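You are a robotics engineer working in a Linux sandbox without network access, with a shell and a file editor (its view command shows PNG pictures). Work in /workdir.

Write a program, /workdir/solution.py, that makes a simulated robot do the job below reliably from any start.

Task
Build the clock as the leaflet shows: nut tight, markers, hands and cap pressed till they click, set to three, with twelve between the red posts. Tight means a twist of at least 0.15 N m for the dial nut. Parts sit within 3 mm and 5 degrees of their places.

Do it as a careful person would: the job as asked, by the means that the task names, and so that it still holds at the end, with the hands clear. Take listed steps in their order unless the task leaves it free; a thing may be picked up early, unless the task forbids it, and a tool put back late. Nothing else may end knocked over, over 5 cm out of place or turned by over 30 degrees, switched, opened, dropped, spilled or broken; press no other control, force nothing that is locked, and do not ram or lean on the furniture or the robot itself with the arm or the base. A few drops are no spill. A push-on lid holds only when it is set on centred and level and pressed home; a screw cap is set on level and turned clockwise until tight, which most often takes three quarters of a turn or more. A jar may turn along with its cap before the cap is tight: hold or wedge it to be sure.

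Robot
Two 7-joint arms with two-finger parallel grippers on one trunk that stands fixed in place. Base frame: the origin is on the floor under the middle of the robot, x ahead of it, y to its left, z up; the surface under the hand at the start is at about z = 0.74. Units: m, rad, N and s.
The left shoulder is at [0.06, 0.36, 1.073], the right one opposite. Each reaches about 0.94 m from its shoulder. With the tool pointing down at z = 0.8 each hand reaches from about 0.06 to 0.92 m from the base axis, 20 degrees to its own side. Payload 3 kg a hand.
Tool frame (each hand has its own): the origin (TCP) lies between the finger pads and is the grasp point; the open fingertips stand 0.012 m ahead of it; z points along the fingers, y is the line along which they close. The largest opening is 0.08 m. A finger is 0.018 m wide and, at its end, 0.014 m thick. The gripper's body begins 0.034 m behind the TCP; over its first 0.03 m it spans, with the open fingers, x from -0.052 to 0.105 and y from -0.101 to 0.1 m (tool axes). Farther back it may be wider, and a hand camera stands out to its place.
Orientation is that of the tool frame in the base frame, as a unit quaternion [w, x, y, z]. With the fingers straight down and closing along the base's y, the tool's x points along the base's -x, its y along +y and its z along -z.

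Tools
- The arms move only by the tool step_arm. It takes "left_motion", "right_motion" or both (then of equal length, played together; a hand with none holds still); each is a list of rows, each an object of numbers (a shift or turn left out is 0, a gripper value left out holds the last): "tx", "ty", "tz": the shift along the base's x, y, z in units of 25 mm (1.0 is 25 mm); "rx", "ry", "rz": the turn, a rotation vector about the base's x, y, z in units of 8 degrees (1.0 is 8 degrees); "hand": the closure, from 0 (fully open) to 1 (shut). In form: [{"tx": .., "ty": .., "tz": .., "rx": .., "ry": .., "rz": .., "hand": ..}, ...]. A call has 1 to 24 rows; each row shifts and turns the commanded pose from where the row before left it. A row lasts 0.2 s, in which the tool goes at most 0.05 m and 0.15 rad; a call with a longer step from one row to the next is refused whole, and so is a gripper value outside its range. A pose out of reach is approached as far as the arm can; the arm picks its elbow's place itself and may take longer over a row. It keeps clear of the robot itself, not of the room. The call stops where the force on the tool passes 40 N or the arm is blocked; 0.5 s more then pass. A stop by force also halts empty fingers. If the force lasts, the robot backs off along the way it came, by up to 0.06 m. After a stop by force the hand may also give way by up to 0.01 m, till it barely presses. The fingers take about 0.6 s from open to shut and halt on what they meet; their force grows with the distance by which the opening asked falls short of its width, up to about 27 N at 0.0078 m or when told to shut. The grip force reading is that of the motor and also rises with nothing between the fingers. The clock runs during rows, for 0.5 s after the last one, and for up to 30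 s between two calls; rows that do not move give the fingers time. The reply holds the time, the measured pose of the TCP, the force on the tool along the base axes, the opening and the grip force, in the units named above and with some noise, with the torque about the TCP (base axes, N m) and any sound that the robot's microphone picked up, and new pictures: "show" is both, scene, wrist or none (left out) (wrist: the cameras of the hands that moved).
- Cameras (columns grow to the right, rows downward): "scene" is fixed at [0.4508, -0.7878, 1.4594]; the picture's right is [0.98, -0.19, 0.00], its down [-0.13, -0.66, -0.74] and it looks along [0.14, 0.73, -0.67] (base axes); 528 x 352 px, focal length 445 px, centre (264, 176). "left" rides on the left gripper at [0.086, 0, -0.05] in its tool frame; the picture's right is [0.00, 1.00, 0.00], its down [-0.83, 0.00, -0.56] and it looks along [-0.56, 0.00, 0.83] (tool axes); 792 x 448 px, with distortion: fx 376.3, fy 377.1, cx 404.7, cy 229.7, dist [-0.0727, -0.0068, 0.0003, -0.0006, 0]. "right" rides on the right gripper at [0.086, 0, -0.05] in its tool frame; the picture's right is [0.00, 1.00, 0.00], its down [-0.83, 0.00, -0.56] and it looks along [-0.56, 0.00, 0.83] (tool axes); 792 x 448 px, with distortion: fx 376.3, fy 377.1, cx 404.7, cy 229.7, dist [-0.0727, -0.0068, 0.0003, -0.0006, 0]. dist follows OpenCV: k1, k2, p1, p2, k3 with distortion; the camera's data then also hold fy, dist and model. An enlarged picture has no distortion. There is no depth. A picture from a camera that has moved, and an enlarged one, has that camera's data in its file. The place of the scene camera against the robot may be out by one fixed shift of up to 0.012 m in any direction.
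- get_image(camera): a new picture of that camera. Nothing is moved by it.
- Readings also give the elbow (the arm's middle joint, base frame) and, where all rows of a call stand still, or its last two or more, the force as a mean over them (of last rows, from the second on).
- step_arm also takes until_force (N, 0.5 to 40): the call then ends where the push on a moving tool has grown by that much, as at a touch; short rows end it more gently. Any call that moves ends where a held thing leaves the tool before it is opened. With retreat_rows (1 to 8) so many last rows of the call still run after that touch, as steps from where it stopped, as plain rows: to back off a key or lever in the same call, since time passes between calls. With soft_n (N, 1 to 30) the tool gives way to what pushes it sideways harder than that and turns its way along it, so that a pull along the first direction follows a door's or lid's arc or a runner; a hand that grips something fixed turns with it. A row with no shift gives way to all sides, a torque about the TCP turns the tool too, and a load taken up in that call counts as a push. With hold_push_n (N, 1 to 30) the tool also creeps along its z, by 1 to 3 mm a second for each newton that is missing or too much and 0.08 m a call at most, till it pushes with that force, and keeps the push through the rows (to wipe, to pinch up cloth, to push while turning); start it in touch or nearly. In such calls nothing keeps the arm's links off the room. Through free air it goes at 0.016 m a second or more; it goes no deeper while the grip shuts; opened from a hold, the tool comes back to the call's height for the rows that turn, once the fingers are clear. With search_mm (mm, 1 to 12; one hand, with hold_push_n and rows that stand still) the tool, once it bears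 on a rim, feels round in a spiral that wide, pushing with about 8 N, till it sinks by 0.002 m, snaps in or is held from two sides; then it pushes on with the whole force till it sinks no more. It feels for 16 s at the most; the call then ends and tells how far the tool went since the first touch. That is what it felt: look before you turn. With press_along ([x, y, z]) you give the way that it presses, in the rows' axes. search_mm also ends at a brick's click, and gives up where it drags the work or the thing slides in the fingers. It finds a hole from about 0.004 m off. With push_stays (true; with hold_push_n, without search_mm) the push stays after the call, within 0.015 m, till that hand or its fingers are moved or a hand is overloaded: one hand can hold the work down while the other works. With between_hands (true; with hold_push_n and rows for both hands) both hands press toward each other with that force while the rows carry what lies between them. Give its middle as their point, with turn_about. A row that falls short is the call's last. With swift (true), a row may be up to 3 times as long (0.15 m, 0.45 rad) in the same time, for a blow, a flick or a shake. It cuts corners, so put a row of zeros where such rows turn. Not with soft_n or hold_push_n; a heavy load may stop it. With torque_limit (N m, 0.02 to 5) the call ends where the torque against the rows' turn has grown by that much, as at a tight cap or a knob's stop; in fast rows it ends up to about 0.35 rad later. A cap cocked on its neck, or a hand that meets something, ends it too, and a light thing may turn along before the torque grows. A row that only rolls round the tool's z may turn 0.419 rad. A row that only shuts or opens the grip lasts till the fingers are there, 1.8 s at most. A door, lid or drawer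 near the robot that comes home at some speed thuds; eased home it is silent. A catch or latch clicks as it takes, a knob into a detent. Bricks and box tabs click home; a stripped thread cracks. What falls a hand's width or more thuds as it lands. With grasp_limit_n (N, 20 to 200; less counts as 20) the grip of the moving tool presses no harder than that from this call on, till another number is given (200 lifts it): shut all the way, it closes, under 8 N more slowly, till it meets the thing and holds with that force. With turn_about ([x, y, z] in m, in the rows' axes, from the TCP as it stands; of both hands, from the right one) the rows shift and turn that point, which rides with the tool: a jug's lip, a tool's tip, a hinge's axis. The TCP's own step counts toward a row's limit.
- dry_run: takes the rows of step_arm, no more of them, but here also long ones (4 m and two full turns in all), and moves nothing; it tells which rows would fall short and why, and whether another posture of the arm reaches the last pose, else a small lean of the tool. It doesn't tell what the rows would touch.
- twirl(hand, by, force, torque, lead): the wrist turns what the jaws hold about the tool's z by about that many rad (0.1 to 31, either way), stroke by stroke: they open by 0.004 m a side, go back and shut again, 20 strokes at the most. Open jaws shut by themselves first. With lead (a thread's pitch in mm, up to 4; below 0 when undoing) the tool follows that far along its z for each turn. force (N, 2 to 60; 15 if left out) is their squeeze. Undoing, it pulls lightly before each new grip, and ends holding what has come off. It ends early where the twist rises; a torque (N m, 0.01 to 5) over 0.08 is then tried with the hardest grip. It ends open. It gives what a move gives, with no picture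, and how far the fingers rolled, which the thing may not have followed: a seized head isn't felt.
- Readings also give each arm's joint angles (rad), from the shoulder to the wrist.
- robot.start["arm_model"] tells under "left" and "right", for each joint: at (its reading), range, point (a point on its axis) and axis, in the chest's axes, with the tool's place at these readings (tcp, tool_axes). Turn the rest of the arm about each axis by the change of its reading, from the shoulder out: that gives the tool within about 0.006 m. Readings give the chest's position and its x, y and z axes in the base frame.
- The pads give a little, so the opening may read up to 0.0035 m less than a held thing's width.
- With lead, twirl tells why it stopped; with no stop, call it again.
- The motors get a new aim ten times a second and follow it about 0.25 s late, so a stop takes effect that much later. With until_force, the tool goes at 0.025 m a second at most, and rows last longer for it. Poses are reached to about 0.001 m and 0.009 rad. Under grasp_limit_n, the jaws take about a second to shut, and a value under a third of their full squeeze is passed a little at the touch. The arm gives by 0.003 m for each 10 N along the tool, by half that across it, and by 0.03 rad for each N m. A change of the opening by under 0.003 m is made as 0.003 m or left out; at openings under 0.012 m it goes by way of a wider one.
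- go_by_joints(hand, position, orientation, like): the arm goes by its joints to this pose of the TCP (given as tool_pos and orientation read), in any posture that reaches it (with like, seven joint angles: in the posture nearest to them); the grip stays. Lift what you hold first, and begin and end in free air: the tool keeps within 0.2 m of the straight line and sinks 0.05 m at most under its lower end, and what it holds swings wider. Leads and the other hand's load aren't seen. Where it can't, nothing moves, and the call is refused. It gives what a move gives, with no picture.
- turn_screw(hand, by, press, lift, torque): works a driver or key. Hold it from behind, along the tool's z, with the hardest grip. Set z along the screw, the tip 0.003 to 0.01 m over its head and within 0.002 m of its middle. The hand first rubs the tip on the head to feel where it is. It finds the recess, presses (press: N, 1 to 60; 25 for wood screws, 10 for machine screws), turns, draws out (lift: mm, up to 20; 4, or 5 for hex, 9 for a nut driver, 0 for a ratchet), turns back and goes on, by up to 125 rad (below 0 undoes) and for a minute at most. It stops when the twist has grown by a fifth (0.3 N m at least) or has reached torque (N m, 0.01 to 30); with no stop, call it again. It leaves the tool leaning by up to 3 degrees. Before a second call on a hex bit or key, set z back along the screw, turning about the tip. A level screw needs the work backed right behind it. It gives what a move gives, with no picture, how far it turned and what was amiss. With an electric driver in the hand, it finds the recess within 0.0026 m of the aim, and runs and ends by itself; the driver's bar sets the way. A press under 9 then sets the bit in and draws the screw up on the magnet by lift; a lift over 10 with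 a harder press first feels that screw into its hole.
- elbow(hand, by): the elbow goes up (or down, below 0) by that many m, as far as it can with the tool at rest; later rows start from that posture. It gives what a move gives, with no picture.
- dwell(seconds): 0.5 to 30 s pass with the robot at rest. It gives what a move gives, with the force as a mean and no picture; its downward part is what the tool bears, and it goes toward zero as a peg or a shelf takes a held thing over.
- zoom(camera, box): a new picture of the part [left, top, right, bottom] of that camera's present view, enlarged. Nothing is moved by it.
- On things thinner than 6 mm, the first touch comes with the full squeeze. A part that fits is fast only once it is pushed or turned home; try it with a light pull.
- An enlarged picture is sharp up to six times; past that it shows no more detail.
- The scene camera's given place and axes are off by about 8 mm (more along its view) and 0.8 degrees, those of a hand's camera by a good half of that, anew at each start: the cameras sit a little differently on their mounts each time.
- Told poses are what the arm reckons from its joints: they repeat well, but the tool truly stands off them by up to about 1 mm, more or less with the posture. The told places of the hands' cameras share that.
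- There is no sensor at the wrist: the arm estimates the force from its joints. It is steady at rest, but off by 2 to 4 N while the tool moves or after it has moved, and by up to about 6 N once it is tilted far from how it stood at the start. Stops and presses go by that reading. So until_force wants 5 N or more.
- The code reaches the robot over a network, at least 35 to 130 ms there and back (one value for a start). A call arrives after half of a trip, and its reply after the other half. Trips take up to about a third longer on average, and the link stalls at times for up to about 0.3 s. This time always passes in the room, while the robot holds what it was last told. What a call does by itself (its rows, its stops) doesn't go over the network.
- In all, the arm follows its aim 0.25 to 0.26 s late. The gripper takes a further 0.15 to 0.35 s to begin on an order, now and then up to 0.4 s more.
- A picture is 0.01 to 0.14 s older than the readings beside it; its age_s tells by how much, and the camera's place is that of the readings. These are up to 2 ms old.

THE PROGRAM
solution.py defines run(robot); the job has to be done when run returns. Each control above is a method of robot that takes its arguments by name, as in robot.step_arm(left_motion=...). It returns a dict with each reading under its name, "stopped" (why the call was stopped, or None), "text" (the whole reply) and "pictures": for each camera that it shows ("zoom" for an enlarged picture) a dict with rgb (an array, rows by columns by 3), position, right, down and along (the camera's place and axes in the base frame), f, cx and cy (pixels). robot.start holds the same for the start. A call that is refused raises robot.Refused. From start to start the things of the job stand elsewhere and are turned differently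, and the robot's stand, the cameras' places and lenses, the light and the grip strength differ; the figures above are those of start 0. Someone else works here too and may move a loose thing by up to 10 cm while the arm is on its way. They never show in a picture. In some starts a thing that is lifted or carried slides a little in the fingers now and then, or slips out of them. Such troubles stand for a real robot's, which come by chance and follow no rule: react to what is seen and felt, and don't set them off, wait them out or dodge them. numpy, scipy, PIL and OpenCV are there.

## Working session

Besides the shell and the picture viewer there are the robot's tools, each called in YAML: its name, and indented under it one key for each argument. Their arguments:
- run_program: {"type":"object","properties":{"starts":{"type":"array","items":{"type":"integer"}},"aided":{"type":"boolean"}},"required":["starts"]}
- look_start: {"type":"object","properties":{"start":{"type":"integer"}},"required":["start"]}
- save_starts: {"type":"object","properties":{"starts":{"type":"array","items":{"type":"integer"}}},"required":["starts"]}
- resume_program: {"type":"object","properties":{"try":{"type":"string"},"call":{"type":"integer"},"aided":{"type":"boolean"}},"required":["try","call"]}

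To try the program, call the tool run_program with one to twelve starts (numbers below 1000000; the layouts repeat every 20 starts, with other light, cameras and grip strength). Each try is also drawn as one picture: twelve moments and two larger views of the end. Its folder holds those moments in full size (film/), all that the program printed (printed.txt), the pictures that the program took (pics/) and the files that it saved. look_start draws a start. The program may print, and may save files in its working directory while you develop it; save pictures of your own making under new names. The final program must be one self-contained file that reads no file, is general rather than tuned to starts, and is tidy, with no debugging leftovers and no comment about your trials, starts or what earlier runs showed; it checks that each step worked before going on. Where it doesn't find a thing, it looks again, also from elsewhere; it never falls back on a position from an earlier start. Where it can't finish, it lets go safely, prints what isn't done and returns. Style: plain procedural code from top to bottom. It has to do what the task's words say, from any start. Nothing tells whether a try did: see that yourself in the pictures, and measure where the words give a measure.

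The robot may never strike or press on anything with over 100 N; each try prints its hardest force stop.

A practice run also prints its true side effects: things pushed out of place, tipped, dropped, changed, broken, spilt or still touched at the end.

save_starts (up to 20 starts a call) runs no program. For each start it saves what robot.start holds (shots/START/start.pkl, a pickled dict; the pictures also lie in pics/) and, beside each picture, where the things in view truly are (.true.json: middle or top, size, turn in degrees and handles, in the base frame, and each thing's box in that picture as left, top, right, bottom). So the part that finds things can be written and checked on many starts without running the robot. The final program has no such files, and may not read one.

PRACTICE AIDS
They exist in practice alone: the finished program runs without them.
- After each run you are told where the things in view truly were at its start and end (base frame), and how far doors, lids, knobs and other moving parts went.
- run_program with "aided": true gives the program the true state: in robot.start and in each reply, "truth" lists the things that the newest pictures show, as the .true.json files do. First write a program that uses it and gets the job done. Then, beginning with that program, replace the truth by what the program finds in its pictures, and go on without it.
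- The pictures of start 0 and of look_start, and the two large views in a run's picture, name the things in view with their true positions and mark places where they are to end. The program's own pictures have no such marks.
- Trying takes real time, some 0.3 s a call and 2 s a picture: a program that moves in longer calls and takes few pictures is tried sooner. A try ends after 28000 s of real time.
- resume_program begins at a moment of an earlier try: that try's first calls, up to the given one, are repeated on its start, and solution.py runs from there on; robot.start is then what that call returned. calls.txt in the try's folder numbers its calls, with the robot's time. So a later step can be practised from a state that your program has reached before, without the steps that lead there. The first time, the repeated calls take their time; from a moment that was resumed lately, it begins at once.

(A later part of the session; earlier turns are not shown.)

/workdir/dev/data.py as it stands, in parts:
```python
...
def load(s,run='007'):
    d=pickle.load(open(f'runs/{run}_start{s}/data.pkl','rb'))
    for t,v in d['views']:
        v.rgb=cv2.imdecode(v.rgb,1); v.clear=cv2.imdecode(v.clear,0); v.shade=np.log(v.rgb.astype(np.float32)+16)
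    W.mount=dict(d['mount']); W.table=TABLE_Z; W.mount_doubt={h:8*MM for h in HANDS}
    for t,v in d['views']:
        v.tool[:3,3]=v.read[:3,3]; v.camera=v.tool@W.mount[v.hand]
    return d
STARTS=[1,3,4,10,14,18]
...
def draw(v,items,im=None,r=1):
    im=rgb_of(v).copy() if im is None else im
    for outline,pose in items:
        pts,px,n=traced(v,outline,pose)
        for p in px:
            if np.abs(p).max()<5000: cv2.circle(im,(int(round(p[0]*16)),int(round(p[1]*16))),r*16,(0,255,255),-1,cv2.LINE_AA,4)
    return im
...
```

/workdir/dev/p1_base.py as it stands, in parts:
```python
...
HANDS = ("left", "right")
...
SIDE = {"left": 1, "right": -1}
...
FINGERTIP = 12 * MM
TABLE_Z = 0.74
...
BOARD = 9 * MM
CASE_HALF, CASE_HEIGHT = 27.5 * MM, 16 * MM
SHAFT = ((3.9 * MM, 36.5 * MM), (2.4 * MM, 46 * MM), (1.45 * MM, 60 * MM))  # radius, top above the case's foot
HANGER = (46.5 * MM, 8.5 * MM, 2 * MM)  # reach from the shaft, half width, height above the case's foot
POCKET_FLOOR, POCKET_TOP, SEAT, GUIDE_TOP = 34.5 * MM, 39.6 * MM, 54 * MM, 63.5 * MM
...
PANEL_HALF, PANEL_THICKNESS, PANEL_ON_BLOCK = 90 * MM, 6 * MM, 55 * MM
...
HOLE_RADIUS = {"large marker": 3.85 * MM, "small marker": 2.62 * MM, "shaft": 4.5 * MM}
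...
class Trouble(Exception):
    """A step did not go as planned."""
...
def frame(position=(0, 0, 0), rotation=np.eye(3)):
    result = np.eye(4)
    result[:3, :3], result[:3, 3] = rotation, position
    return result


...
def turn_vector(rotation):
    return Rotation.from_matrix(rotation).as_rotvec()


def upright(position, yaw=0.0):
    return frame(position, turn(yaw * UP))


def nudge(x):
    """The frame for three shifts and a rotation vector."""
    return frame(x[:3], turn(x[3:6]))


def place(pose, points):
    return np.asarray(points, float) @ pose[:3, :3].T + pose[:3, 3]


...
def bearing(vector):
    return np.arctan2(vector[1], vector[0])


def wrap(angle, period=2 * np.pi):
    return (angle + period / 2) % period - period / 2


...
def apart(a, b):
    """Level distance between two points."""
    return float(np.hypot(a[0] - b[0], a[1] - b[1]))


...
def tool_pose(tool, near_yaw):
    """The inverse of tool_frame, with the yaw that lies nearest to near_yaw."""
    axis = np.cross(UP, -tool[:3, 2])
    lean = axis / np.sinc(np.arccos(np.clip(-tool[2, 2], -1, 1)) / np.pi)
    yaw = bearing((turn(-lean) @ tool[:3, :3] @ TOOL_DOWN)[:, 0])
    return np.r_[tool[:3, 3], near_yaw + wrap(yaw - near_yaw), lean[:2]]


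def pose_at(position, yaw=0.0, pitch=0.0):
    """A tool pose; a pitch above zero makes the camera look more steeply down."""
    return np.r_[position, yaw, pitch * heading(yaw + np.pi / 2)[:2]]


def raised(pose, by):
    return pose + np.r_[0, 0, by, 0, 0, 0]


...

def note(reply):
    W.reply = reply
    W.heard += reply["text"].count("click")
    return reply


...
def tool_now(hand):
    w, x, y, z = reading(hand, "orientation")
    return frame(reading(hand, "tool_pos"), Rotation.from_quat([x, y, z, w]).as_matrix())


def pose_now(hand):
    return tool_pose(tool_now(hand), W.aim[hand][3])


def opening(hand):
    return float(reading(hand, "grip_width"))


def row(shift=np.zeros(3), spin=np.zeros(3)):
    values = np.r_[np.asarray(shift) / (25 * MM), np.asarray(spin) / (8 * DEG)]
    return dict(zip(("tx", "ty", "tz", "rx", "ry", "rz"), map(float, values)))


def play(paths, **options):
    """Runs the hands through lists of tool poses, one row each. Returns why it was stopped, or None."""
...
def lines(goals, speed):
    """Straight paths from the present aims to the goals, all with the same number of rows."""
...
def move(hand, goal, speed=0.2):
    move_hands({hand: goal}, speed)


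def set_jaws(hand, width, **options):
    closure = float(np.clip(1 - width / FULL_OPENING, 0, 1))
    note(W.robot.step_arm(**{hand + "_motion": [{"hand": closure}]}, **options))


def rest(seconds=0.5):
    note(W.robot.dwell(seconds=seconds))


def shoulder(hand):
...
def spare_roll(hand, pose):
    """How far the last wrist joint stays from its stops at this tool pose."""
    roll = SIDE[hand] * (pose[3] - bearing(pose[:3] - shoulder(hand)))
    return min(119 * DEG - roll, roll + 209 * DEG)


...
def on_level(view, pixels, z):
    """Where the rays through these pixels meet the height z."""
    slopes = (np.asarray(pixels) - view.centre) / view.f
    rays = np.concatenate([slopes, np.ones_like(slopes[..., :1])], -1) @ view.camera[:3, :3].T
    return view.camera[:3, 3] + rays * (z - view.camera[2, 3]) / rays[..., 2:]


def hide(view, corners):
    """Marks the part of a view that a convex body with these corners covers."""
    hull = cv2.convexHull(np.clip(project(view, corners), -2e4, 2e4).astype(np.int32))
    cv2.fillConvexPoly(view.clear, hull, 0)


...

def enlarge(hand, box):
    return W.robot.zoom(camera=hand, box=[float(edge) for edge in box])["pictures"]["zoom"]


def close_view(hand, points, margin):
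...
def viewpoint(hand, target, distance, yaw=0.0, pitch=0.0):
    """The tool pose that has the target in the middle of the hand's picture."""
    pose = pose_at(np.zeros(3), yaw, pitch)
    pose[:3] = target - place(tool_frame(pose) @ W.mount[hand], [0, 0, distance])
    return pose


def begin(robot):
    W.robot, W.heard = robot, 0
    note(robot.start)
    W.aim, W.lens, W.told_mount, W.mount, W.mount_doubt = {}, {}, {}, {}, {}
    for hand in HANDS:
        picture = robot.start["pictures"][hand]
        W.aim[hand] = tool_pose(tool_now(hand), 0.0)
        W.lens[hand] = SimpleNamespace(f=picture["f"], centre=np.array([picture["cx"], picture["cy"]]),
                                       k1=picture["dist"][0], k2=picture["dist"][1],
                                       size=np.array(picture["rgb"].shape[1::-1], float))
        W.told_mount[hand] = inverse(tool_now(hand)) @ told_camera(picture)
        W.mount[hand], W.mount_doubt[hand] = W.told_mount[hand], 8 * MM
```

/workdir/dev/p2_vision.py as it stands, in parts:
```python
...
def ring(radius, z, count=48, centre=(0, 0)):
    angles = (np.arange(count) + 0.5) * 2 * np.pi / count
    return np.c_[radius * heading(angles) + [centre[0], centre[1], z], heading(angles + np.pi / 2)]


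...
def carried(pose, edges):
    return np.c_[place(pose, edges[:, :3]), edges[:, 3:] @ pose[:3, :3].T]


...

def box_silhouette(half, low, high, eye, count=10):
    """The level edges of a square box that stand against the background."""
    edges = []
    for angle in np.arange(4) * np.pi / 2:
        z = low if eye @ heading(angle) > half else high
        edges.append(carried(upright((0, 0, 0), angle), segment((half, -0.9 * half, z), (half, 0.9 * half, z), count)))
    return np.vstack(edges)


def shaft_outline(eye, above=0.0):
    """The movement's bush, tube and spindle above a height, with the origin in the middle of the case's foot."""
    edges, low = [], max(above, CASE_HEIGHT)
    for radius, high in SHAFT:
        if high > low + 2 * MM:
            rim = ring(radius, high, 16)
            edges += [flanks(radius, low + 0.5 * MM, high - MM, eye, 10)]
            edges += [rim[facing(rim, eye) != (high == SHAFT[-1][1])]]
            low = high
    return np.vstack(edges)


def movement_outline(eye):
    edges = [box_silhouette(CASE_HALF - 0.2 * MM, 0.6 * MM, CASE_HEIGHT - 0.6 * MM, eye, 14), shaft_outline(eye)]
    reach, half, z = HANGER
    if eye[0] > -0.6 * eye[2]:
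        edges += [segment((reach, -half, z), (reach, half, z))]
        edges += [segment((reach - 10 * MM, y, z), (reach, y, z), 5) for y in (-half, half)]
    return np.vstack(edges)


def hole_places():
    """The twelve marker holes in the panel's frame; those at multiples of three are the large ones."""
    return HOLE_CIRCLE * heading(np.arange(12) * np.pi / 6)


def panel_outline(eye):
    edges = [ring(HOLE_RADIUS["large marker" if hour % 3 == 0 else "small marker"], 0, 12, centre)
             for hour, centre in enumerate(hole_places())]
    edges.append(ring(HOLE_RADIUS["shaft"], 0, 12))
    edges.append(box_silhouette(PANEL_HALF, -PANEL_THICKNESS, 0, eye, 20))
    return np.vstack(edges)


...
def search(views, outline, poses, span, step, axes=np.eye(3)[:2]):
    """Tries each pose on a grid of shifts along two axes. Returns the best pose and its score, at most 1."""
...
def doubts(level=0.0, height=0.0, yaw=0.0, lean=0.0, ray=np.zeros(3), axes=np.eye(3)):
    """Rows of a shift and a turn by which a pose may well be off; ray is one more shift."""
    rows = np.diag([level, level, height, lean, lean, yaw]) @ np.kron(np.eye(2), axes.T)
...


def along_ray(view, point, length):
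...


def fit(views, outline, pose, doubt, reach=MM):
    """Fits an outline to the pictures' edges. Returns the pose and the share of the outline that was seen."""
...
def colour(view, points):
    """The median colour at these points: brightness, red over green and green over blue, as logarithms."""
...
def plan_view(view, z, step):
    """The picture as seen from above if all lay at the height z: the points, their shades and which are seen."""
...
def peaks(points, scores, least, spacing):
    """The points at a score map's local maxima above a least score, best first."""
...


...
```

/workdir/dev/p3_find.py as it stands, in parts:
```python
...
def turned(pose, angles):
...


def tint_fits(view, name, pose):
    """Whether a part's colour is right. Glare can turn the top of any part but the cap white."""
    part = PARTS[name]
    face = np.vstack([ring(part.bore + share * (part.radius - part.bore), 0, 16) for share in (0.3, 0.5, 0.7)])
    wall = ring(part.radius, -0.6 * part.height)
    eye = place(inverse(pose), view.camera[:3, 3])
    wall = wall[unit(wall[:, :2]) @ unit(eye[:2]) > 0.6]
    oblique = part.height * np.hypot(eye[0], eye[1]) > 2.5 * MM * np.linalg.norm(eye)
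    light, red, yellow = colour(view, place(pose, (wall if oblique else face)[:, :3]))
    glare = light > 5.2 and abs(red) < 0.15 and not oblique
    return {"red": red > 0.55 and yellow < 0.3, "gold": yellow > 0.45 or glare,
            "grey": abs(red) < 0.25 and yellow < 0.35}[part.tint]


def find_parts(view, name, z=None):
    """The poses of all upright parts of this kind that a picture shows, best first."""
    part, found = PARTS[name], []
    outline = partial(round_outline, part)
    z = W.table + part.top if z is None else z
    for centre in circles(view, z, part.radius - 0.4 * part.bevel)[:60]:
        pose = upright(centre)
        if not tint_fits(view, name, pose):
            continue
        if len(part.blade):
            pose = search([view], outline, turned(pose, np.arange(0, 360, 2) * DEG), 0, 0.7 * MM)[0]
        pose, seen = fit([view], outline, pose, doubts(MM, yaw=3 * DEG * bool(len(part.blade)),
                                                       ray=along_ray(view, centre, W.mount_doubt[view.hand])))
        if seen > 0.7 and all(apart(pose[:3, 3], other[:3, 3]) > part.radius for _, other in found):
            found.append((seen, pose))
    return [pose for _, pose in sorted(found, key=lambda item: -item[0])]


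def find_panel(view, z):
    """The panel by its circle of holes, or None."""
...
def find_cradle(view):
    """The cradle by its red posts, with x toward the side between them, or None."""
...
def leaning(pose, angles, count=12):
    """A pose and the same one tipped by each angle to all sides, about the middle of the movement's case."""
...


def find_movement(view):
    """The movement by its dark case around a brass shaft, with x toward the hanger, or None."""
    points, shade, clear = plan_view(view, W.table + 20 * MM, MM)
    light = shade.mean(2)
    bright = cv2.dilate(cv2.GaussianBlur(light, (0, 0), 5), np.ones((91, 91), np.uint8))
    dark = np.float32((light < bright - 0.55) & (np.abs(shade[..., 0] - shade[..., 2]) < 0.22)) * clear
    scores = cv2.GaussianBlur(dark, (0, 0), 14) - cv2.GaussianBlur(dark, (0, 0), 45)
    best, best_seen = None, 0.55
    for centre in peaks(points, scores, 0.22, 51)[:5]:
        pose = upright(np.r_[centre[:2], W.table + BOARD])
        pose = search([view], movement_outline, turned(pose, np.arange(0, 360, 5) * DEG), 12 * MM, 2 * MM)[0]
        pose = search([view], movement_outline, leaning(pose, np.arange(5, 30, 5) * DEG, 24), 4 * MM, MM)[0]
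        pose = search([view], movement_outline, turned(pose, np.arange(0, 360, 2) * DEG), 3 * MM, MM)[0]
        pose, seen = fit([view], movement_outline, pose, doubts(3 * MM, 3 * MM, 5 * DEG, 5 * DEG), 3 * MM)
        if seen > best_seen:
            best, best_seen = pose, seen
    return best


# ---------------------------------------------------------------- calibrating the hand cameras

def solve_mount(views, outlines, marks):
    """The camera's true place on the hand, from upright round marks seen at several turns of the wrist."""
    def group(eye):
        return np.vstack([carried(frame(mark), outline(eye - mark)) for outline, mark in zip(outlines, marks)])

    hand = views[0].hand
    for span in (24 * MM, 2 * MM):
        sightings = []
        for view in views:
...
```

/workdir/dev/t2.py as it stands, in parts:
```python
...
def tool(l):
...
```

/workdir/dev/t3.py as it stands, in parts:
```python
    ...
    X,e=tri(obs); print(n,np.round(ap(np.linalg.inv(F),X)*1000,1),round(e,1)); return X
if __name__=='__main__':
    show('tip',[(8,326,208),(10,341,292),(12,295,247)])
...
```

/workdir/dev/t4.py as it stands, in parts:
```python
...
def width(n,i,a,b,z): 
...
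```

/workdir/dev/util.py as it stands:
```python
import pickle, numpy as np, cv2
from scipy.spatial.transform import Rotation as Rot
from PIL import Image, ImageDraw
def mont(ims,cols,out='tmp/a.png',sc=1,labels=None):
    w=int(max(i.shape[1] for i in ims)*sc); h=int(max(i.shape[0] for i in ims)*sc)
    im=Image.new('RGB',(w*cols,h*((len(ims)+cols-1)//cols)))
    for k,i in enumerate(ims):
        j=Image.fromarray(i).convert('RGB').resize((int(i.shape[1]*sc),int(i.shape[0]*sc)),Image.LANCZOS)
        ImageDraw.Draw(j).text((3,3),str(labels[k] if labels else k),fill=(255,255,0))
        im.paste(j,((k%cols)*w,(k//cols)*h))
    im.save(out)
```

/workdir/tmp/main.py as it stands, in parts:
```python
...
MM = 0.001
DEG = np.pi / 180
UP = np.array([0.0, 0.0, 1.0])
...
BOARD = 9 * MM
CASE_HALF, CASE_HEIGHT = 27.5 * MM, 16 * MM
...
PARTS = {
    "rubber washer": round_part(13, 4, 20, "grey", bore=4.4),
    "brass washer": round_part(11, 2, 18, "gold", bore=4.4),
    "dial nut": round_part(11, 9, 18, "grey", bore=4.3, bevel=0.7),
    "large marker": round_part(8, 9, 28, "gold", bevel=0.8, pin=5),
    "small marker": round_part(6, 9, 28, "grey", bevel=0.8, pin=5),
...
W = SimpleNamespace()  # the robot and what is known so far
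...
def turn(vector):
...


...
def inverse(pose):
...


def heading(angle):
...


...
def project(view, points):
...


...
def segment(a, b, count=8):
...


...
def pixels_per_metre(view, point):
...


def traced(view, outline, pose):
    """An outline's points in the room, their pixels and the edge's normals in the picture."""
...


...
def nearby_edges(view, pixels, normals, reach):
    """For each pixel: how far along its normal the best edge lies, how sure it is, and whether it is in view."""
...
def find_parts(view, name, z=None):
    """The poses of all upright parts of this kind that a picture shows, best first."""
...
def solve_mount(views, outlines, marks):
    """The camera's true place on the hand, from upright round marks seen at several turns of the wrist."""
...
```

```bash
cd /workdir; python3 - <<'E'
s=open('dev/p3_find.py').read()
a=s.index("def tint_fits"); b=s.index("def find_parts")
s=s[:a]+'''def tint_fits(view, name, pose):
    part = PARTS[name]
    face = np.vstack([ring(part.bore + share * (part.radius - part.bore), 0, 16) for share in (0.3, 0.5, 0.7)])
    _, red, yellow = colour(view, place(pose, face[:, :3]))
    return {"red": red > 0.55 and yellow < 0.3, "gold": yellow > 0.5, "grey": max(abs(red), abs(yellow)) < 0.17}[part.tint]


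'''+s[b:]
a=s.index("def find_movement"); b=s.index("# ---------------------------------------------------------------- calibrating")
s=s[:a]+'''def find_movements(view):
    """Places where a dark case with a brass shaft over it may stand, best first."""
    points, shade, clear = plan_view(view, W.table + 20 * MM, MM)
    light = shade.mean(2)
    bright = cv2.dilate(cv2.GaussianBlur(light, (0, 0), 5), np.ones((91, 91), np.uint8))
    dark = np.float32((light < bright - 0.55) & (np.abs(shade[..., 0] - shade[..., 2]) < 0.22)) * clear
    scores = cv2.GaussianBlur(dark, (0, 0), 14) - cv2.GaussianBlur(dark, (0, 0), 45)
    found = []
    for centre in peaks(points, scores, 0.22, 51)[:5]:
        poses = turned(upright(np.r_[centre[:2], W.table + BOARD]), np.arange(0, 90, 5) * DEG)
        pose, score = search([view], case_outline, poses, 12 * MM, 2 * MM)
        if score > 0.3:
            found.append((score, pose))
    return [pose for _, pose in sorted(found, key=lambda item: -item[0])]


def fit_movement(views, rough):
    """The movement, level or tipped, with x toward its hanger, and the share of its outline that was seen."""
    best, best_seen = rough, 0.0
    for lift in (-8 * MM, -2 * MM, 4 * MM):
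        poses = leaning(frame(lift * UP) @ rough, np.arange(6, 32, 6) * DEG, 16)
        pose = search(views, case_outline, poses, 12 * MM, 2 * MM)[0]
        pose = search(views, case_outline, turned(pose, np.arange(0, 90, 3) * DEG), 4 * MM, 2 * MM)[0]
        pose = fit(views, case_outline, pose, doubts(3 * MM, 3 * MM, 5 * DEG, 5 * DEG), 5 * MM)[0]
        pose = search(views, movement_outline, turned(pose, np.arange(4) * np.pi / 2), 0, MM)[0]
        pose, seen = fit(views, movement_outline, pose, doubts(2 * MM, 2 * MM, 3 * DEG, 3 * DEG), 1.5 * MM)
        if seen > best_seen:
            best, best_seen = pose, seen
    return best, best_seen


'''+s[b:]
open('dev/p3_find.py','w').write(s)
s=open('dev/p2_vision.py').read()
s=s.replace('''def movement_outline(eye):
    edges = [box_silhouette(CASE_HALF - 0.2 * MM, 0.6 * MM, CASE_HEIGHT - 0.6 * MM, eye, 14), shaft_outline(eye)]
''','''def case_outline(eye):
    return np.vstack([box_silhouette(CASE_HALF - 0.2 * MM, 0.6 * MM, CASE_HEIGHT - 0.6 * MM, eye, 14), shaft_outline(eye)])


def movement_outline(eye):
    edges = [case_outline(eye)]
''')
open('dev/p2_vision.py','w').write(s)
E
cat > dev/t7.py <<'E'
from data import *
import time
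M=pickle.load(open('tmp/mounts.pkl','rb')); ims=[]
for s in STARTS:
    d=load(s); W.mount=M[s]; t0=time.time()
    for t,v in d['views']: v.camera=v.tool@W.mount[v.hand]
    over={v.hand:v for t,v in d['views'] if t=='over'}
    c=find_movements(over['right']); t=d['truth']['clock movement'][0]
    vs=[v for tag,v in d['views'] if tag=='mov']
    m,seen=fit_movement(vs,c[0])
    print(s,len(c),np.round((c[0][:2,3]-t['centre'][:2])*1000),round(seen,2),f" mov {np.round((place(m,[.0095,0,.03])-t['centre'])*1000,1)} {wrap(bearing(m[:,0])/DEG-t['yaw']-90,360):.1f} tilt {np.arccos(m[2,2])/DEG:.1f}/{t['tilt']}",round(time.time()-t0,1))
    for v in vs:
        im=draw(v,[(movement_outline,m)]); ims.append(cv2.resize(im[:,int(im.shape[1]*.2):int(im.shape[1]*.8)],(380,360)))
cv2.imwrite('tmp/a.png',np.vstack([np.hstack(ims[i:i+4]) for i in range(0,12,4)])[...,::-1])
E
python3 dev/t7.py
```

```text
1 2 [-9. -1.] 0.71  mov [ 0.2 -0.1 -1.3] -0.1 tilt 0.8/0 1.2
3 1 [10.  1.] 0.74  mov [-0.4  0.3 -0.5] 0.7 tilt 0.7/0 1.2
4 1 [14. -9.] 0.77  mov [ 0.9 -0.1 -1. ] -2.1 tilt 11.0/11 1.1
10 3 [-9. -8.] 0.76  mov [-0.  -0.7 -0.8] 0.0 tilt 0.4/0 1.2
14 1 [-2. -1.] 0.84  mov [-0.7  1.5 -0.4] -0.6 tilt 18.8/18 1.2
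18 1 [-3. -9.] 0.82  mov [ 0.3 -0.4 -1.1] -0.2 tilt 0.2/0 1.2
```

View /workdir/tmp/a.png

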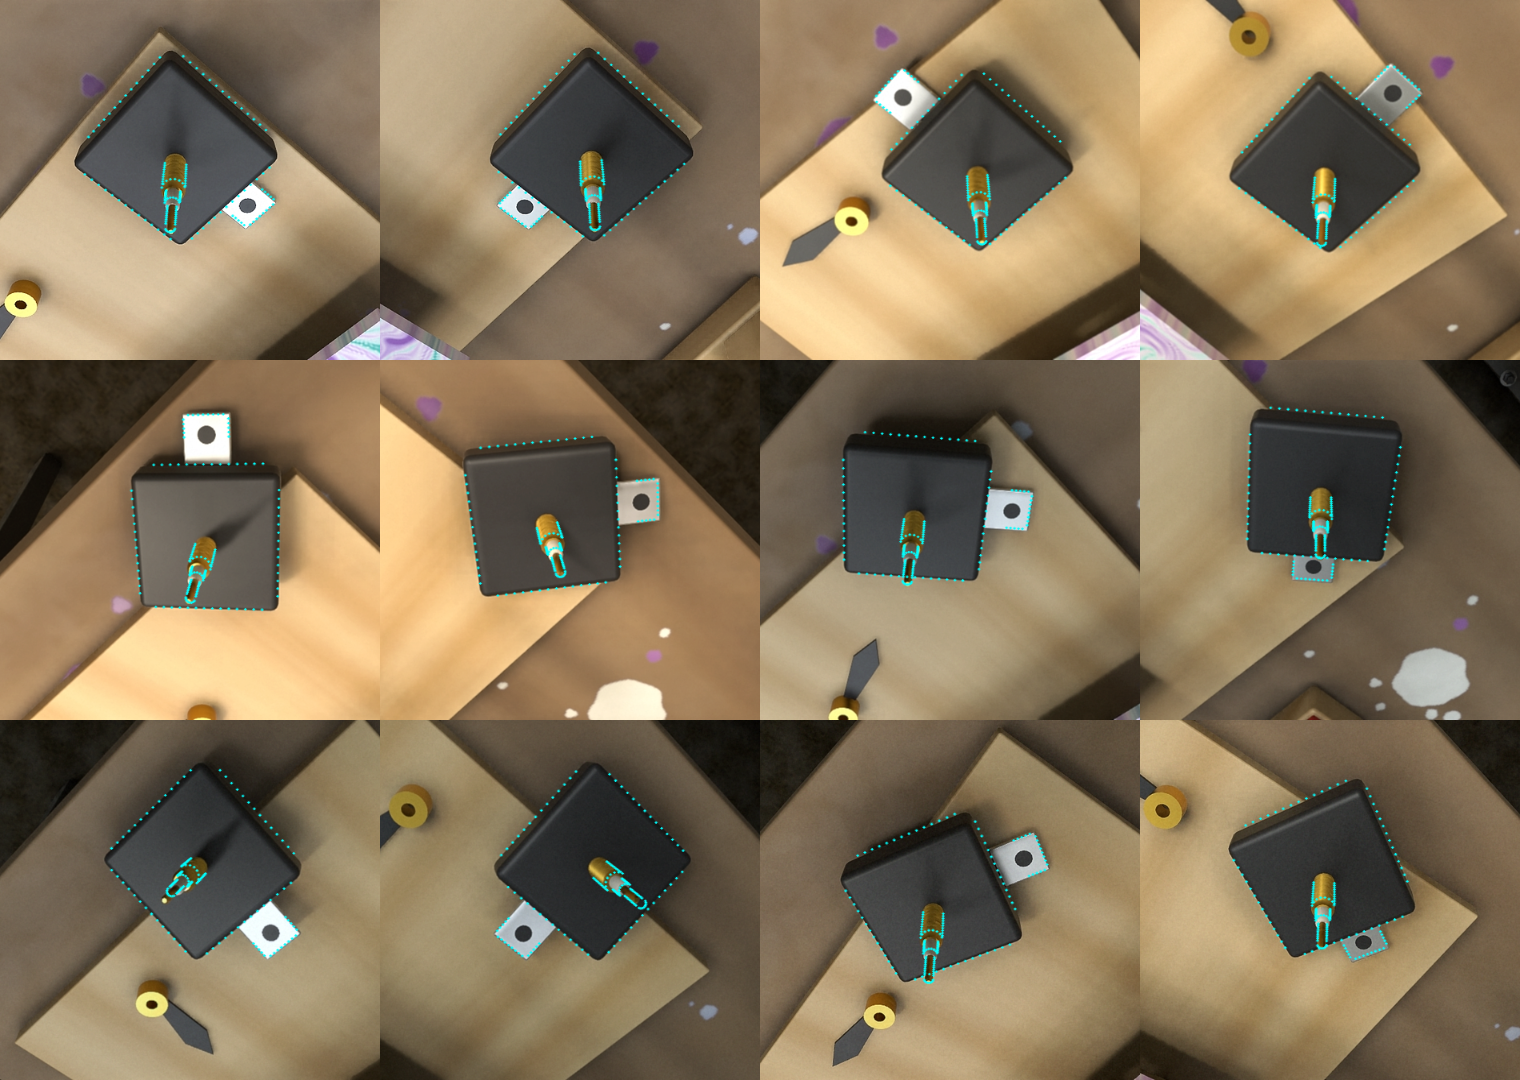

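```bash
cd /workdir; cat >> dev/data.py <<'E'
def tune(make,p0,items,reach=(2*MM,MM,.6*MM,.5*MM)):
    """make(p)->outline ; items: (views,pose,doubt). p in mm"""
    p=np.array(p0,float); xs=[np.zeros(len(d)) for _,_,d in items]
    def pose_of(pose,d,x):
        sh,sp=(x@d).reshape(2,3); return frame(pose[:3,3]+sh,turn(sp)@pose[:3,:3])
    for r in reach:
        obs=[]
        for k,(vs,pose,d) in enumerate(items):
            P=pose_of(pose,d,xs[k])
            for v in vs:
                eye=place(inverse(P),v.camera[:3,3]); pts,px,n=traced(v,make(p*MM),P); sc=pixels_per_metre(v,P[:3,3])
                f,sure,seen=nearby_edges(v,px,n,max(2,r*sc)); obs.append((k,v,eye,px+f[:,None]*n,n,np.sqrt(sure*seen)/sc/MM))
        cuts=np.cumsum([len(p)]+[len(x) for x in xs])[:-1]
        def res(y):
            q,*X=np.split(y,cuts); o=make(q*MM); out=[0.01*(q-p0),0.1*np.concatenate(X)]
            for k,v,eye,tg,n,w in obs:
                e=o(eye)
                out.append(((project(v,place(pose_of(items[k][1],items[k][2],X[k]),e[:,:3]))-tg)*n).sum(1)*w if len(e)==len(n) else np.zeros(len(n)))
            return np.concatenate(out)
        y=least_squares(res,np.r_[p,np.concatenate(xs)],loss='cauchy',f_scale=r/MM/3,max_nfev=12).x
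        p,*xs=np.split(y,cuts)
    return p,[pose_of(pose,d,x) for (_,pose,d),x in zip(items,xs)]
E
cat > dev/t7.py <<'E'
from data import *
import main
M=pickle.load(open('tmp/mounts.pkl','rb')); items=[]
for s in [1,3,10,18]:
    d=load(s); W.mount=M[s]
    for t,v in d['views']: v.camera=v.tool@W.mount[v.hand]
    t=d['truth']['clock movement'][0]; yaw=(t['yaw']+90)*DEG
    P=upright(np.r_[t['centre'][:2],.749]-0.0095*heading(yaw),yaw)
    items.append(([v for tag,v in d['views'] if tag=='mov'],P,doubts(2*MM,0.2*MM,2*DEG)))
def make(p):
    def o(eye):
        main.SHAFT=((p[3],p[4]),(p[5],p[6]),(p[7],p[8]))
        reach,half,z=p[9:12]
        return np.vstack([box_silhouette(p[0],p[1],p[2],eye,14),shaft_outline(eye),segment((reach, -half, z), (reach, half, z))]+[segment((reach - 10 * MM, y, z), (reach, y, z), 5) for y in (-half, half)])
    return o
p,ps=tune(make,[27.3,1.5,15.4,3.9,36.5,2.4,46,1.45,60,46.5,8.5,2],items); print(p.round(2))
E
python3 dev/t7.py
```

```text
[27.34  2.43 14.05  3.99 37.1   2.31 49.06  1.22 59.63 46.57  8.57  2.11]
```

```bash
cd /workdir; python3 - <<'E'
s=open('dev/p2_vision.py').read()
a=s.index("def box_silhouette"); b=s.index("def shaft_outline")
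s=s[:a]+'''def box_silhouette(half, low, high, eye, count, rounding=0.0):
    """The level edges of a square box that stand against the background."""
    edges = []
    for angle in np.arange(4) * np.pi / 2:
        slant = np.arctan2(eye @ heading(angle) - half, eye[2] - high)
        x = half - rounding * (1 - np.cos(slant))
        z = (low + rounding if slant > 0 else high - rounding) - rounding * np.sin(slant)
        edges.append(carried(upright((0, 0, 0), angle), segment((x, -0.9 * half, z), (x, 0.9 * half, z), count)))
    return np.vstack(edges)


'''+s[b:]
s=s.replace("box_silhouette(CASE_HALF - 0.2 * MM, 0.6 * MM, CASE_HEIGHT - 0.6 * MM, eye, 14)","box_silhouette(CASE_HALF, 0, CASE_HEIGHT, eye, 14, 3.2 * MM)")
open('dev/p2_vision.py','w').write(s)
s=open('dev/p1_base.py').read()
s=s.replace("27.5 * MM, 16 * MM","27.5 * MM, 16.5 * MM").replace("((3.9 * MM, 36.5 * MM), (2.4 * MM, 46 * MM), (1.45 * MM, 60 * MM))","((4 * MM, 36.8 * MM), (2.35 * MM, 46 * MM), (1.35 * MM, 60 * MM))")
open('dev/p1_base.py','w').write(s)
E
cat > dev/t6.py <<'E'
from data import *
import time
res=pickle.load(open('tmp/mounts.pkl','rb'))
for s in STARTS:
    d=load(s); t0=time.time()
    over={v.hand:v for t,v in d['views'] if t=='over'}
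    ms=[(n,m) for n in ('small marker','large marker') for m in find_parts(over['left'],n)]
    vs=[v for t,v in d['views'] if t=='cal' and v.hand=='left']
    marks=np.array([m[:3,3] for n,m in ms]); outl=[partial(round_outline,PARTS[n]) for n,m in ms]
    marks=on_level(over['left'],project(over['left'],marks),W.table+28*MM)
    marks,sp=solve_mount(vs,outl,marks); W.mount_doubt={h:1.5*MM for h in HANDS}
    D=np.sort(np.linalg.norm(marks[:,None]-marks,axis=2).ravel())[len(marks)::2]*1000
    print(s,len(ms),'z',round(marks[0,2]*1000,2),'spread',round(sp*1000,2),np.round(D[:12],1),np.round(W.mount['left'][:3,3]*1000,1))
    res[s]['left']=W.mount['left']; W.mount=res[s]
    for t,v in d['views']: v.camera=v.tool@W.mount[v.hand]
    for tag,v in d['views']:
        if tag in('over','cradle'): print('   ',tag,v.hand,{n[:7]:len(f) for n in PARTS for f in [find_parts(v,n)] if f},round(time.time()-t0,1))
pickle.dump(res,open('tmp/mounts.pkl','wb'))
E
python3 dev/t6.py
```

```text
1 9 z 768.14 spread 0.24 [44.1 44.1 44.1 44.1 44.2 46.1 46.1 46.1 46.1 46.1 46.3 63.7] [ 90.3   3.3 -58.3]
    over right {} 4.8
    over left {'rubber ': 1, 'brass w': 1, 'dial nu': 1, 'large m': 2, 'small m': 7, 'minute ': 1, 'cap': 1} 8.4
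    cradle right {'rubber ': 1, 'brass w': 1, 'large m': 3, 'small m': 7, 'hour ha': 1} 13.6
3 12 z 768.34 spread 0.09 [44.2 44.2 44.3 44.3 44.3 44.4 44.4 44.4 46.2 46.3 46.3 46.3] [ 85.5   0.3 -53.9]
    over right {'large m': 1, 'small m': 1, 'hour ha': 1, 'minute ': 1, 'cap': 1} 6.0
    over left {'rubber ': 1, 'brass w': 1, 'dial nu': 1, 'large m': 4, 'small m': 8, 'minute ': 1, 'cap': 1} 11.0
    cradle right {'rubber ': 1, 'brass w': 1, 'large m': 3, 'small m': 4, 'hour ha': 1} 15.9
4 12 z 768.55 spread 0.18 [44.  44.4 44.4 44.5 44.5 44.6 44.6 44.6 46.3 46.4 46.5 46.5] [ 84.8   0.7 -49.9]
    over right {'hour ha': 1, 'cap': 1} 5.2
    over left {'brass w': 1, 'large m': 4, 'small m': 7, 'minute ': 1, 'cap': 1} 9.4
    cradle right {'rubber ': 1, 'brass w': 1, 'dial nu': 1, 'small m': 6, 'hour ha': 1, 'minute ': 1, 'cap': 1} 13.3
10 7 z 769.01 spread 0.09 [44.  44.  44.1 46.  46.  46.  63.7 63.8 88.1 92.1 92.1 99.4] [ 84.7  -2.8 -48.1]
    over right {'dial nu': 1, 'large m': 1, 'small m': 3, 'minute ': 1, 'cap': 1} 6.3
    over left {'rubber ': 1, 'brass w': 1, 'dial nu': 1, 'large m': 1, 'small m': 6, 'minute ': 1, 'cap': 1} 9.8
    cradle right {'rubber ': 1, 'brass w': 1, 'dial nu': 1, 'large m': 3, 'small m': 6, 'hour ha': 1, 'cap': 1} 14.6
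14 11 z 768.46 spread 0.19 [44.  44.1 44.1 44.1 44.2 44.2 44.2 46.1 46.1 46.1 46.1 46.1] [ 88.9  -0.2 -50.1]
    over right {'cap': 1} 5.4
    over left {'rubber ': 1, 'brass w': 1, 'dial nu': 1, 'large m': 2, 'small m': 8, 'minute ': 1, 'cap': 1} 9.4
    cradle right {'rubber ': 1, 'brass w': 1, 'small m': 6, 'minute ': 1, 'cap': 1} 12.8
18 12 z 768.1 spread 0.1 [44.1 44.1 44.1 44.2 44.2 44.2 44.2 44.3 46.  46.1 46.1 46.1] [ 86.3  -4.  -46.9]
    over right {'large m': 1, 'small m': 2, 'hour ha': 1, 'cap': 1} 5.4
    over left {'rubber ': 1, 'brass w': 1, 'dial nu': 1, 'large m': 3, 'small m': 8, 'minute ': 1, 'cap': 1} 8.9
    cradle right {'rubber ': 1, 'brass w': 1, 'dial nu': 1, 'large m': 3, 'small m': 7, 'hour ha': 2, 'minute ': 2, 'cap': 1} 13.8
```

```bash
cd /workdir; python3 - <<'E'
s=open('dev/p3_find.py').read()
a=s.index("def solve_mount")
s=s[:a]+'''def solve_mount(views, outlines, marks, size_known):
    """The camera's true place on the hand, from upright round marks seen at several turns of the wrist.
    Returns the marks' true places and how closely the pictures agree."""
    def group(eye):
        return np.vstack([carried(frame(mark), outline(eye - mark)) for outline, mark in zip(outlines, marks)])

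    def moved(x):
        return marks + np.c_[x[7:].reshape(-1, 2), np.full(len(marks), x[6])]

    def misses(x):
        for view in views:
            view.camera = view.tool @ W.mount[hand] @ nudge(x)
        places = moved(x)
        off = [(project(view, places[index]) - pixel) / pixels_per_metre(view, places[index])
               for view, index, pixel in sightings]
        return np.r_[np.ravel(off), 1e-3 * x, 10 * size_known * (np.sqrt(places.var(0).sum()) - size)] / MM

    hand, size, spread = views[0].hand, np.sqrt(marks.var(0).sum()), np.inf
    for span in (24 * MM, 2 * MM):
        sightings = []
        for view in views:
            shift = search([view], group, [frame()], span, span / 12)[0][:3, 3]
            for index, (outline, mark) in enumerate(zip(outlines, marks)):
                pose = search([view], outline, [frame(mark + shift)], 2 * MM + span / 8, 0.5 * MM)[0]
                pose, seen = fit([view], outline, pose, doubts(2 * MM, ray=along_ray(view, mark, span / 2)))
                if seen > 0.6:
                    sightings.append((view, index, project(view, pose[:3, 3])))
        if len(sightings) < 0.6 * len(views) * len(marks):
            return marks, np.inf
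        x = least_squares(misses, np.zeros(7 + 2 * len(marks)), loss="soft_l1", f_scale=0.3, x_scale=MM).x
        spread = np.percentile(np.abs(misses(x)[:2 * len(sightings)]), 85) * MM
        marks = moved(x)
        W.mount[hand] = W.mount[hand] @ nudge(x)
    return marks, spread
'''
open('dev/p3_find.py','w').write(s)

s=open('dev/p1_base.py').read()
s=s.replace('''def note(reply):
    W.reply = reply
''','''def note(reply):
    W.reply, W.settled = reply, False
''')
s=s.replace('''    note(W.robot.dwell(seconds=seconds))
''','''    note(W.robot.dwell(seconds=seconds))
    W.settled = True
''')
s=s.replace('''def enlarge(hand, box):
''','''def enlarge(hand, box):
    if not W.settled:
        rest()
''')
s=s.replace("    W.robot, W.heard = robot, 0\n","    W.robot, W.heard, W.table, W.views = robot, 0, TABLE_Z, []\n")
open('dev/p1_base.py','w').write(s)
E
cat > dev/p4_handle.py <<'E'


# ---------------------------------------------------------------- getting about and looking around

CARRY = 150 * MM  # the height above the table at which the tool travels
LOOKOUTS = {"left": ((0.53, 0.17, 1.02, 22), (0.55, 0.17, 1.0, 0), (0.52, -0.02, 1.04, 15), (0.45, 0.3, 1.0, 25)),
            "right": ((0.51, -0.3, 1.08, 22), (0.55, -0.3, 1.0, 0), (0.52, -0.1, 1.04, 15), (0.45, -0.45, 1.0, 25))}
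CALIBRATION_VIEWS = ((-70, 12, 0.22), (0, -8, 0.27), (0, 18, 0.2), (80, 25, 0.2), (160, 12, 0.22))  # yaw, pitch, range


def other(hand):
    return HANDS[hand == "left"]


def parking(hand):
    return pose_at((0.34, 0.44 * SIDE[hand], 1.02))


def rise(hand):
    """Straight up to the travelling height."""
    short = W.table + CARRY - W.aim[hand][2]
    if short > 3 * MM:
        move(hand, raised(W.aim[hand], short))


def park(hand):
    if np.abs(W.aim[hand] - parking(hand)).max() > 0.02:
        rise(hand)
        move(hand, parking(hand))


def travel(hand, goal):
    """Up, across and down to a tool pose, with the other hand out of the way."""
    park(other(hand))
    if apart(goal, W.aim[hand]) > 15 * MM or abs(goal[3] - W.aim[hand][3]) > 10 * DEG:
        rise(hand)
        if goal[2] < W.table + CARRY - 3 * MM:
            move(hand, raised(goal, W.table + CARRY - goal[2]))
    move(hand, goal)


def lookout(hand, index):
    *position, pitch = LOOKOUTS[hand][index]
    return pose_at(position, 0.0, pitch * DEG)


def look_around(hand):
    """Yields wide pictures of the table: the latest ones first, then new ones from place after place."""
    yield from sorted(W.views[::-1], key=lambda view: view.hand != hand)[:4]
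    for looker in (hand, other(hand)):
        for index in range(len(LOOKOUTS[looker])):
            travel(looker, lookout(looker, index))
            W.views.append(wide_view(looker))
            yield W.views[-1]


def calibration_marks(view):
    """The panel's holes for the right camera, the markers in their rack for the left one."""
    if view.hand == "right":
        panel = find_panel(view, W.table + PANEL_ON_BLOCK)
        if panel is None:
            return [], []
        outlines = [partial(hole_outline, hole_kind(hour)) for hour in range(12)]
        return outlines, place(panel, hole_places())
    markers = [(name, pose) for name in ("small marker", "large marker") for pose in find_parts(view, name)]
    if len(markers) < 6:
        return [], []
    pixels = project(view, [pose[:3, 3] for _, pose in markers])
    return ([partial(round_outline, PARTS[name]) for name, _ in markers],
            on_level(view, pixels, W.table + PARTS["small marker"].top))


def calibrate(hand):
    """Finds how a camera really sits on its hand, by looking at the same marks from all round."""
    for index in (0, 1, 0, 2, 3):
        W.mount[hand] = W.told_mount[hand]
        travel(hand, lookout(hand, index))
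        overview = wide_view(hand)
        outlines, marks = calibration_marks(overview)
        if not outlines:
            continue
        views = []
        for yaw, pitch, distance in CALIBRATION_VIEWS:
            yaw = yaw if hand == "right" else -yaw - 20
            move(hand, viewpoint(hand, np.mean(marks, 0), distance, yaw * DEG, pitch * DEG))
            views.append(close_view(hand, marks, 25 * MM))
        marks, spread = solve_mount(views, outlines, marks, size_known=hand == "right")
        if spread < 0.5 * MM:
            W.mount_doubt[hand] = 1.5 * MM
            overview.camera = overview.tool @ W.mount[hand]
            W.views.append(overview)
            if hand == "right":
                W.table = marks[0, 2] - PANEL_ON_BLOCK
            return
    raise Trouble(f"the {hand} camera could not be calibrated")


# ---------------------------------------------------------------- gripping and feeling

def touch_down(hand, z, force=6.0, step=1.0 * MM):
    """Lowers the tool slowly to the height z. Returns whether it touched something on the way."""
    goal = raised(W.aim[hand], z - W.aim[hand][2])
    return play(lines({hand: goal}, step / 0.2), until_force=force) is not None


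def holds(hand, width):
    return width - 4.5 * MM < opening(hand) < width + 1.5 * MM


def grip(hand, width):
    """Shuts the jaws. Returns whether they stopped on a thing of this width."""
    set_jaws(hand, 0)
    return holds(hand, width)


def push(hand, force, seconds=1.6, **options):
    """Presses along the tool with this force."""
    note(W.robot.step_arm(**{hand + "_motion": [row()] * round(seconds / 0.2)}, hold_push_n=force, **options))
    W.aim[hand] = pose_now(hand)


def yaw_choices(hand, position, yaws):
    """The given yaws and their full turns that the wrist can take at this place, nearest to neutral first."""
    choices = [wrap(yaw) + turns * 2 * np.pi for yaw in yaws for turns in (-1, 0, 1)]
    return sorted((yaw for yaw in choices if spare_roll(hand, pose_at(position, yaw)) > 8 * DEG), key=abs)
E
python3 - <<'E'
s=open('/workdir/dev/p2_vision.py').read()
s=s.replace('''def panel_outline(eye):
    edges = [ring(HOLE_RADIUS["large marker" if hour % 3 == 0 else "small marker"], 0, 12, centre)
             for hour, centre in enumerate(hole_places())]
''','''def hole_kind(hour):
    return "small marker" if hour % 3 else "large marker"


def hole_outline(kind, eye):
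    return ring(HOLE_RADIUS[kind], 0, 24)


def panel_outline(eye):
    edges = [ring(HOLE_RADIUS[hole_kind(hour)], 0, 12, centre) for hour, centre in enumerate(hole_places())]
''')
s=s.replace('''    """The twelve marker holes in the panel's frame; those at multiples of three are the large ones."""''','''    """The twelve marker holes in the panel's frame."""''')
open('/workdir/dev/p2_vision.py','w').write(s)
E
cat > dev/p5_movement.py <<'E'


# ---------------------------------------------------------------- the movement

def hide_movement(view, pose):
    corners = [(x, y, z) for x in (-32 * MM, 50 * MM) for y in (-32 * MM, 32 * MM) for z in (0, CASE_HEIGHT)]
    hide(view, place(pose, corners + [(0, 0, 62 * MM)]))


def measure_cradle(hand, held=None):
    """Takes a close look at the cradle, and looks around for it if it is not where it was."""
    for view in look_around(hand):
        rough = find_cradle(view)
        if rough is None:
            continue
        travel(hand, viewpoint(hand, rough[:3, 3] + 30 * MM * UP, 0.27, 0.0, 15 * DEG))
        view = close_view(hand, place(rough, [(x, y, SEAT) for x in (-0.1, 0.1) for y in (-0.1, 0.1)]), 20 * MM)
        if held is not None:
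            hide_movement(view, view.tool @ held)
        pose = search([view], cradle_outline, [upright(np.r_[rough[:2, 3], W.table], bearing(rough[:, 0]))], 6 * MM, MM)[0]
        pose, seen = fit([view], cradle_outline, pose, doubts(2 * MM, 0.3 * MM, 2 * DEG), 1.5 * MM)
        if seen > 0.5:
            W.cradle = pose
            return
    raise Trouble("the cradle was not found")


def measure_movement(hand, rough):
    """The movement's pose from two sides, or None."""
    views = []
    for yaw in (-45, 45):
        travel(hand, viewpoint(hand, rough[:3, 3] + 20 * MM * UP, 0.2, yaw * DEG, 5 * DEG))
        views.append(close_view(hand, rough[:3, 3] + 20 * MM * UP, 60 * MM))
    pose, seen = fit_movement(views, rough)
    return pose if seen > 0.65 else None


def lean_of(pose):
    return np.arccos(np.clip(pose[2, 2], -1, 1))


def take_movement(hand, pose):
    """Grips the movement by its bush; the jaws close along its lean, which sets it upright.
    Returns its pose in the tool's frame, or None."""
    lean, yaw = lean_of(pose), bearing(pose[:, 0])
    yaws = bearing(pose[:, 2]) + np.array([-90, 90]) * DEG if lean > 4 * DEG else np.arange(0, 360, 15) * DEG
    change = bearing(W.cradle[:, 0]) - yaw
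    options = [(max(abs(first), abs(second)), first) for first in yaw_choices(hand, pose[:3, 3], yaws)
               for second in yaw_choices(hand, W.cradle[:3, 3], [first + change])]
    if not options:
        raise Trouble("the wrist cannot turn the movement to the notch")
    tips = CASE_HEIGHT + 6 * MM + 18 * MM * np.tan(lean)
    goal = pose_at(place(pose, [0, 0, tips + 4 * MM]) + (FINGERTIP - 4 * MM) * UP, min(options)[1])
    set_jaws(hand, 26 * MM)
    travel(hand, raised(goal, 45 * MM))
    view = close_view(hand, pose[:3, 3] + 20 * MM * UP, 50 * MM)
    again, seen = fit([view], movement_outline, pose, doubts(2 * MM), 2 * MM)
    if seen < 0.55 or touch_down(hand, goal[2], step=3 * MM) or not grip(hand, 2 * SHAFT[0][0]):
        return None
    held = inverse(tool_now(hand)) @ upright(goal[:3] - (tips + FINGERTIP) * UP, yaw)
    move(hand, raised(goal, 30 * MM), 0.05)
    return held


def movement_in_hand(hand, held):
    """Measures again how the movement sits in the jaws; None if it is not there."""
    if not holds(hand, 2 * SHAFT[0][0]):
        return None
    view = close_view(hand, place(tool_now(hand) @ held, [0, 0, 20 * MM]), 50 * MM)
    poses = turned(view.tool @ held, np.arange(-12, 13, 3) * DEG)
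    pose = search([view], movement_outline, poses, 8 * MM, MM, view.tool[:3, [0, 2]].T)[0]
    pose, seen = fit([view], movement_outline, pose, doubts(2 * MM, 3 * MM, 5 * DEG, 4 * DEG), 2 * MM)
    return inverse(view.tool) @ pose if seen > 0.5 else None


def tool_for(hand, held, goal):
    """The tool pose that brings a held thing to this pose."""
    pose = tool_pose(goal @ inverse(held), 0.0)
    choices = yaw_choices(hand, pose[:3], [pose[3]])
    pose[3] = min(choices, key=lambda yaw: abs(yaw - W.aim[hand][3])) if choices else pose[3]
    return pose


def seat_movement():
    hand = "right"
    measure_cradle(hand)
    held = None
    for view in look_around(hand):
        for rough in find_movements(view):
            pose = measure_movement(hand, rough)
            if pose is not None:
                held = take_movement(hand, pose)
                break
        if held is not None:
            break
    rise(hand)
    held = movement_in_hand(hand, held)
    seat = W.cradle @ frame(POCKET_FLOOR * UP)
    travel(hand, raised(tool_for(hand, held, seat), 35 * MM))
    held = movement_in_hand(hand, held)
    goal = tool_for(hand, held, seat)
    move(hand, raised(goal, 9 * MM), 0.1)
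    touch_down(hand, goal[2] - 4 * MM)
    print("movement down", (pose_now(hand) - goal)[:3] * 1000)
    set_jaws(hand, 26 * MM)
    rise(hand)
    W.movement = measure_movement(hand, seat)
    print("movement", (inverse(seat) @ W.movement)[:3, 3] * 1000, turn_vector((inverse(seat) @ W.movement)[:3, :3]) / DEG)
E
cat > dev/p9_run.py <<'E'


STEPS = [("calibrating the left camera", partial(calibrate, "left")),
         ("calibrating the right camera", partial(calibrate, "right")),
         ("movement", seat_movement)]
E
cat > dev/hook.py <<'E'


# ================= DEV HOOK =================
import pickle as _pk, os as _os, time as _time, traceback as _tb, builtins as _bi, re as _re
_log = open('log.txt', 'w')
np.set_printoptions(suppress=True, precision=2, linewidth=200)
def print(*a):
    _bi.print(*a, file=_log, flush=True)
class _Rob:
    def __init__(s, r): s.r = r; s.n = 0; s.start = r.start; s.Refused = r.Refused
    def __getattr__(s, name):
        f = getattr(s.r, name)
        def g(**k):
            s.n += 1
            rep = f(**k)
            if name != 'zoom':
                h = k.get('hand') or ('left' if 'left_motion' in k else 'right' if 'right_motion' in k else getattr(s, 'h', 'left')); s.h = h
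                opts = {a: b for a, b in k.items() if not a.endswith('_motion')}
                rows = k.get(h + '_motion', [])
                extra = ' '.join(l for l in rep['text'].split('\n') if not _re.match(r'(left_|right_|time|chest)', l))
                hs = HANDS if 'left_motion' in k and 'right_motion' in k or name == 'dwell' and getattr(W, 'two', 0) else [h]
                if name != 'dwell' or VERBOSE: print(f"  #{s.n} t{rep['time']:.0f} {name} {len(rows)}{rows[0] if len(rows)==1 and 'hand' in rows[0] else ''} {opts or ''}", *[f"{h[0]} {np.array(rep[h+'_tool_pos'])*1000} F{np.round(rep[h+'_contact_force'],0)} w{rep[h+'_grip_width']*1000:.1f}" for h in hs], extra[:400])
            return rep
        return g
_fit, _cv, _wv, _pics = fit, close_view, wide_view, []
def _flush():
    while _pics:
        n, v = _pics.pop(0)
        im = np.clip(np.exp(v.shade) - 16, 0, 255).astype('u1')[..., ::-1].copy()
        im[v.clear == 0] = im[v.clear == 0] * 0.75 + 20
        for k, (o, p, seen) in enumerate(list(v.marks.values())[-14:]):
            for q in traced(v, o, p)[1]:
                if np.abs(q).max() < 5000: cv2.circle(im, (int(q[0] * 16), int(q[1] * 16)), 20, (255, 255, 0) if seen > .6 else (0, 0, 255), -1, cv2.LINE_AA, 4)
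            if k < 4: cv2.putText(im, f'{seen:.2f}', (5, 60 + 25 * k), 0, .8, (0, 255, 255), 2)
        cv2.putText(im, f'#{n}', (5, 28), 0, 1, (0, 255, 0), 2)
        cv2.imwrite(f'v{n:04d}.jpg', im)
        if KEEP:
            u = SimpleNamespace(**vars(v)); u.rgb = cv2.imencode('.png', np.clip(np.exp(v.shade) - 15.5, 0, 255).astype('u1'))[1]; u.clear = cv2.imencode('.png', v.clear)[1]
            u.fields = {}; u.marks = {k: m[1:] for k, m in v.marks.items()}; del u.shade; _pk.dump(u, open(f'v{n:04d}.pkl', 'wb'))
def fit(views, outline, pose, doubt, reach=MM):
    p, seen = _fit(views, outline, pose, doubt, reach)
    for v in views:
        if hasattr(v, 'marks'): v.marks[(getattr(getattr(outline, 'func', outline), '__name__', '').replace('case', 'movement'), *np.round(p[:2, 3] * 40))] = (outline, p, seen)
    return p, seen
def _keep(v):
    if len(_pics) > 6: keep = _pics[-5:]; del _pics[-5:]; _flush(); _pics.extend(keep)
    v.marks = {}; _pics.append((W.robot.n, v)); return v
def close_view(*a, **k): return _keep(_cv(*a, **k))
def wide_view(*a, **k): return _keep(_wv(*a, **k))
def _save(i):
    d = {k: v for k, v in vars(W).items() if k != 'robot'}
    d['views'] = [SimpleNamespace(**{**vars(v), 'fields': {}, 'marks': {}, 'shade': v.shade.astype('f2')}) for v in W.views[-6:]]
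    _pk.dump((W.robot.n, d), open(f'ck{i}.pkl', 'wb'))
def run(robot):
    rob = _Rob(robot); first = 0; t0 = _time.time()
    if RESUME:
        first = RESUME[1]; rob.n, d = _pk.load(open(f'/workdir/runs/{RESUME[0]}/ck{first}.pkl', 'rb')); vars(W).update(d); W.robot = rob
        for v in W.views: v.shade = v.shade.astype('f4')
    else:
        begin(rob)
    try:
        for i, (name, step) in list(enumerate(STEPS))[first:LAST]:
            if not W.settled: rest()
            _save(i); print(f'== step {i} {name} call {rob.n} real {_time.time()-t0:.0f}')
            step()
        rest(); _save(i + 1); print(f'== step {i+1} end call {rob.n}')
    except Exception:
        print(_tb.format_exc()); _bi.print('FAILED', _tb.format_exc()[-300:])
    _flush()
E
cat > dev/build.sh <<'E'
#!/bin/bash
# usage: build.sh [LAST] [RESUME_DIR STEP]
cd /workdir
R=None; [ -n "$2" ] && R="('$2',$3)"
{ cat dev/p[0-9]*.py; [ -f dev/x.py ] && cat dev/x.py; echo; echo "LAST=${1:-None}; RESUME=$R; VERBOSE=${V:-0}; KEEP=${K:-1}"; cat dev/hook.py; } > solution.py
python3 -m pyflakes solution.py 2>/dev/null | grep -v "redefinition\|imported but" ; python3 -m py_compile solution.py
[ -n "$2" ] && grep "== step $3 " runs/$2/log.txt
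true
E
chmod +x dev/build.sh; dev/build.sh
```

```text
(no output)
```

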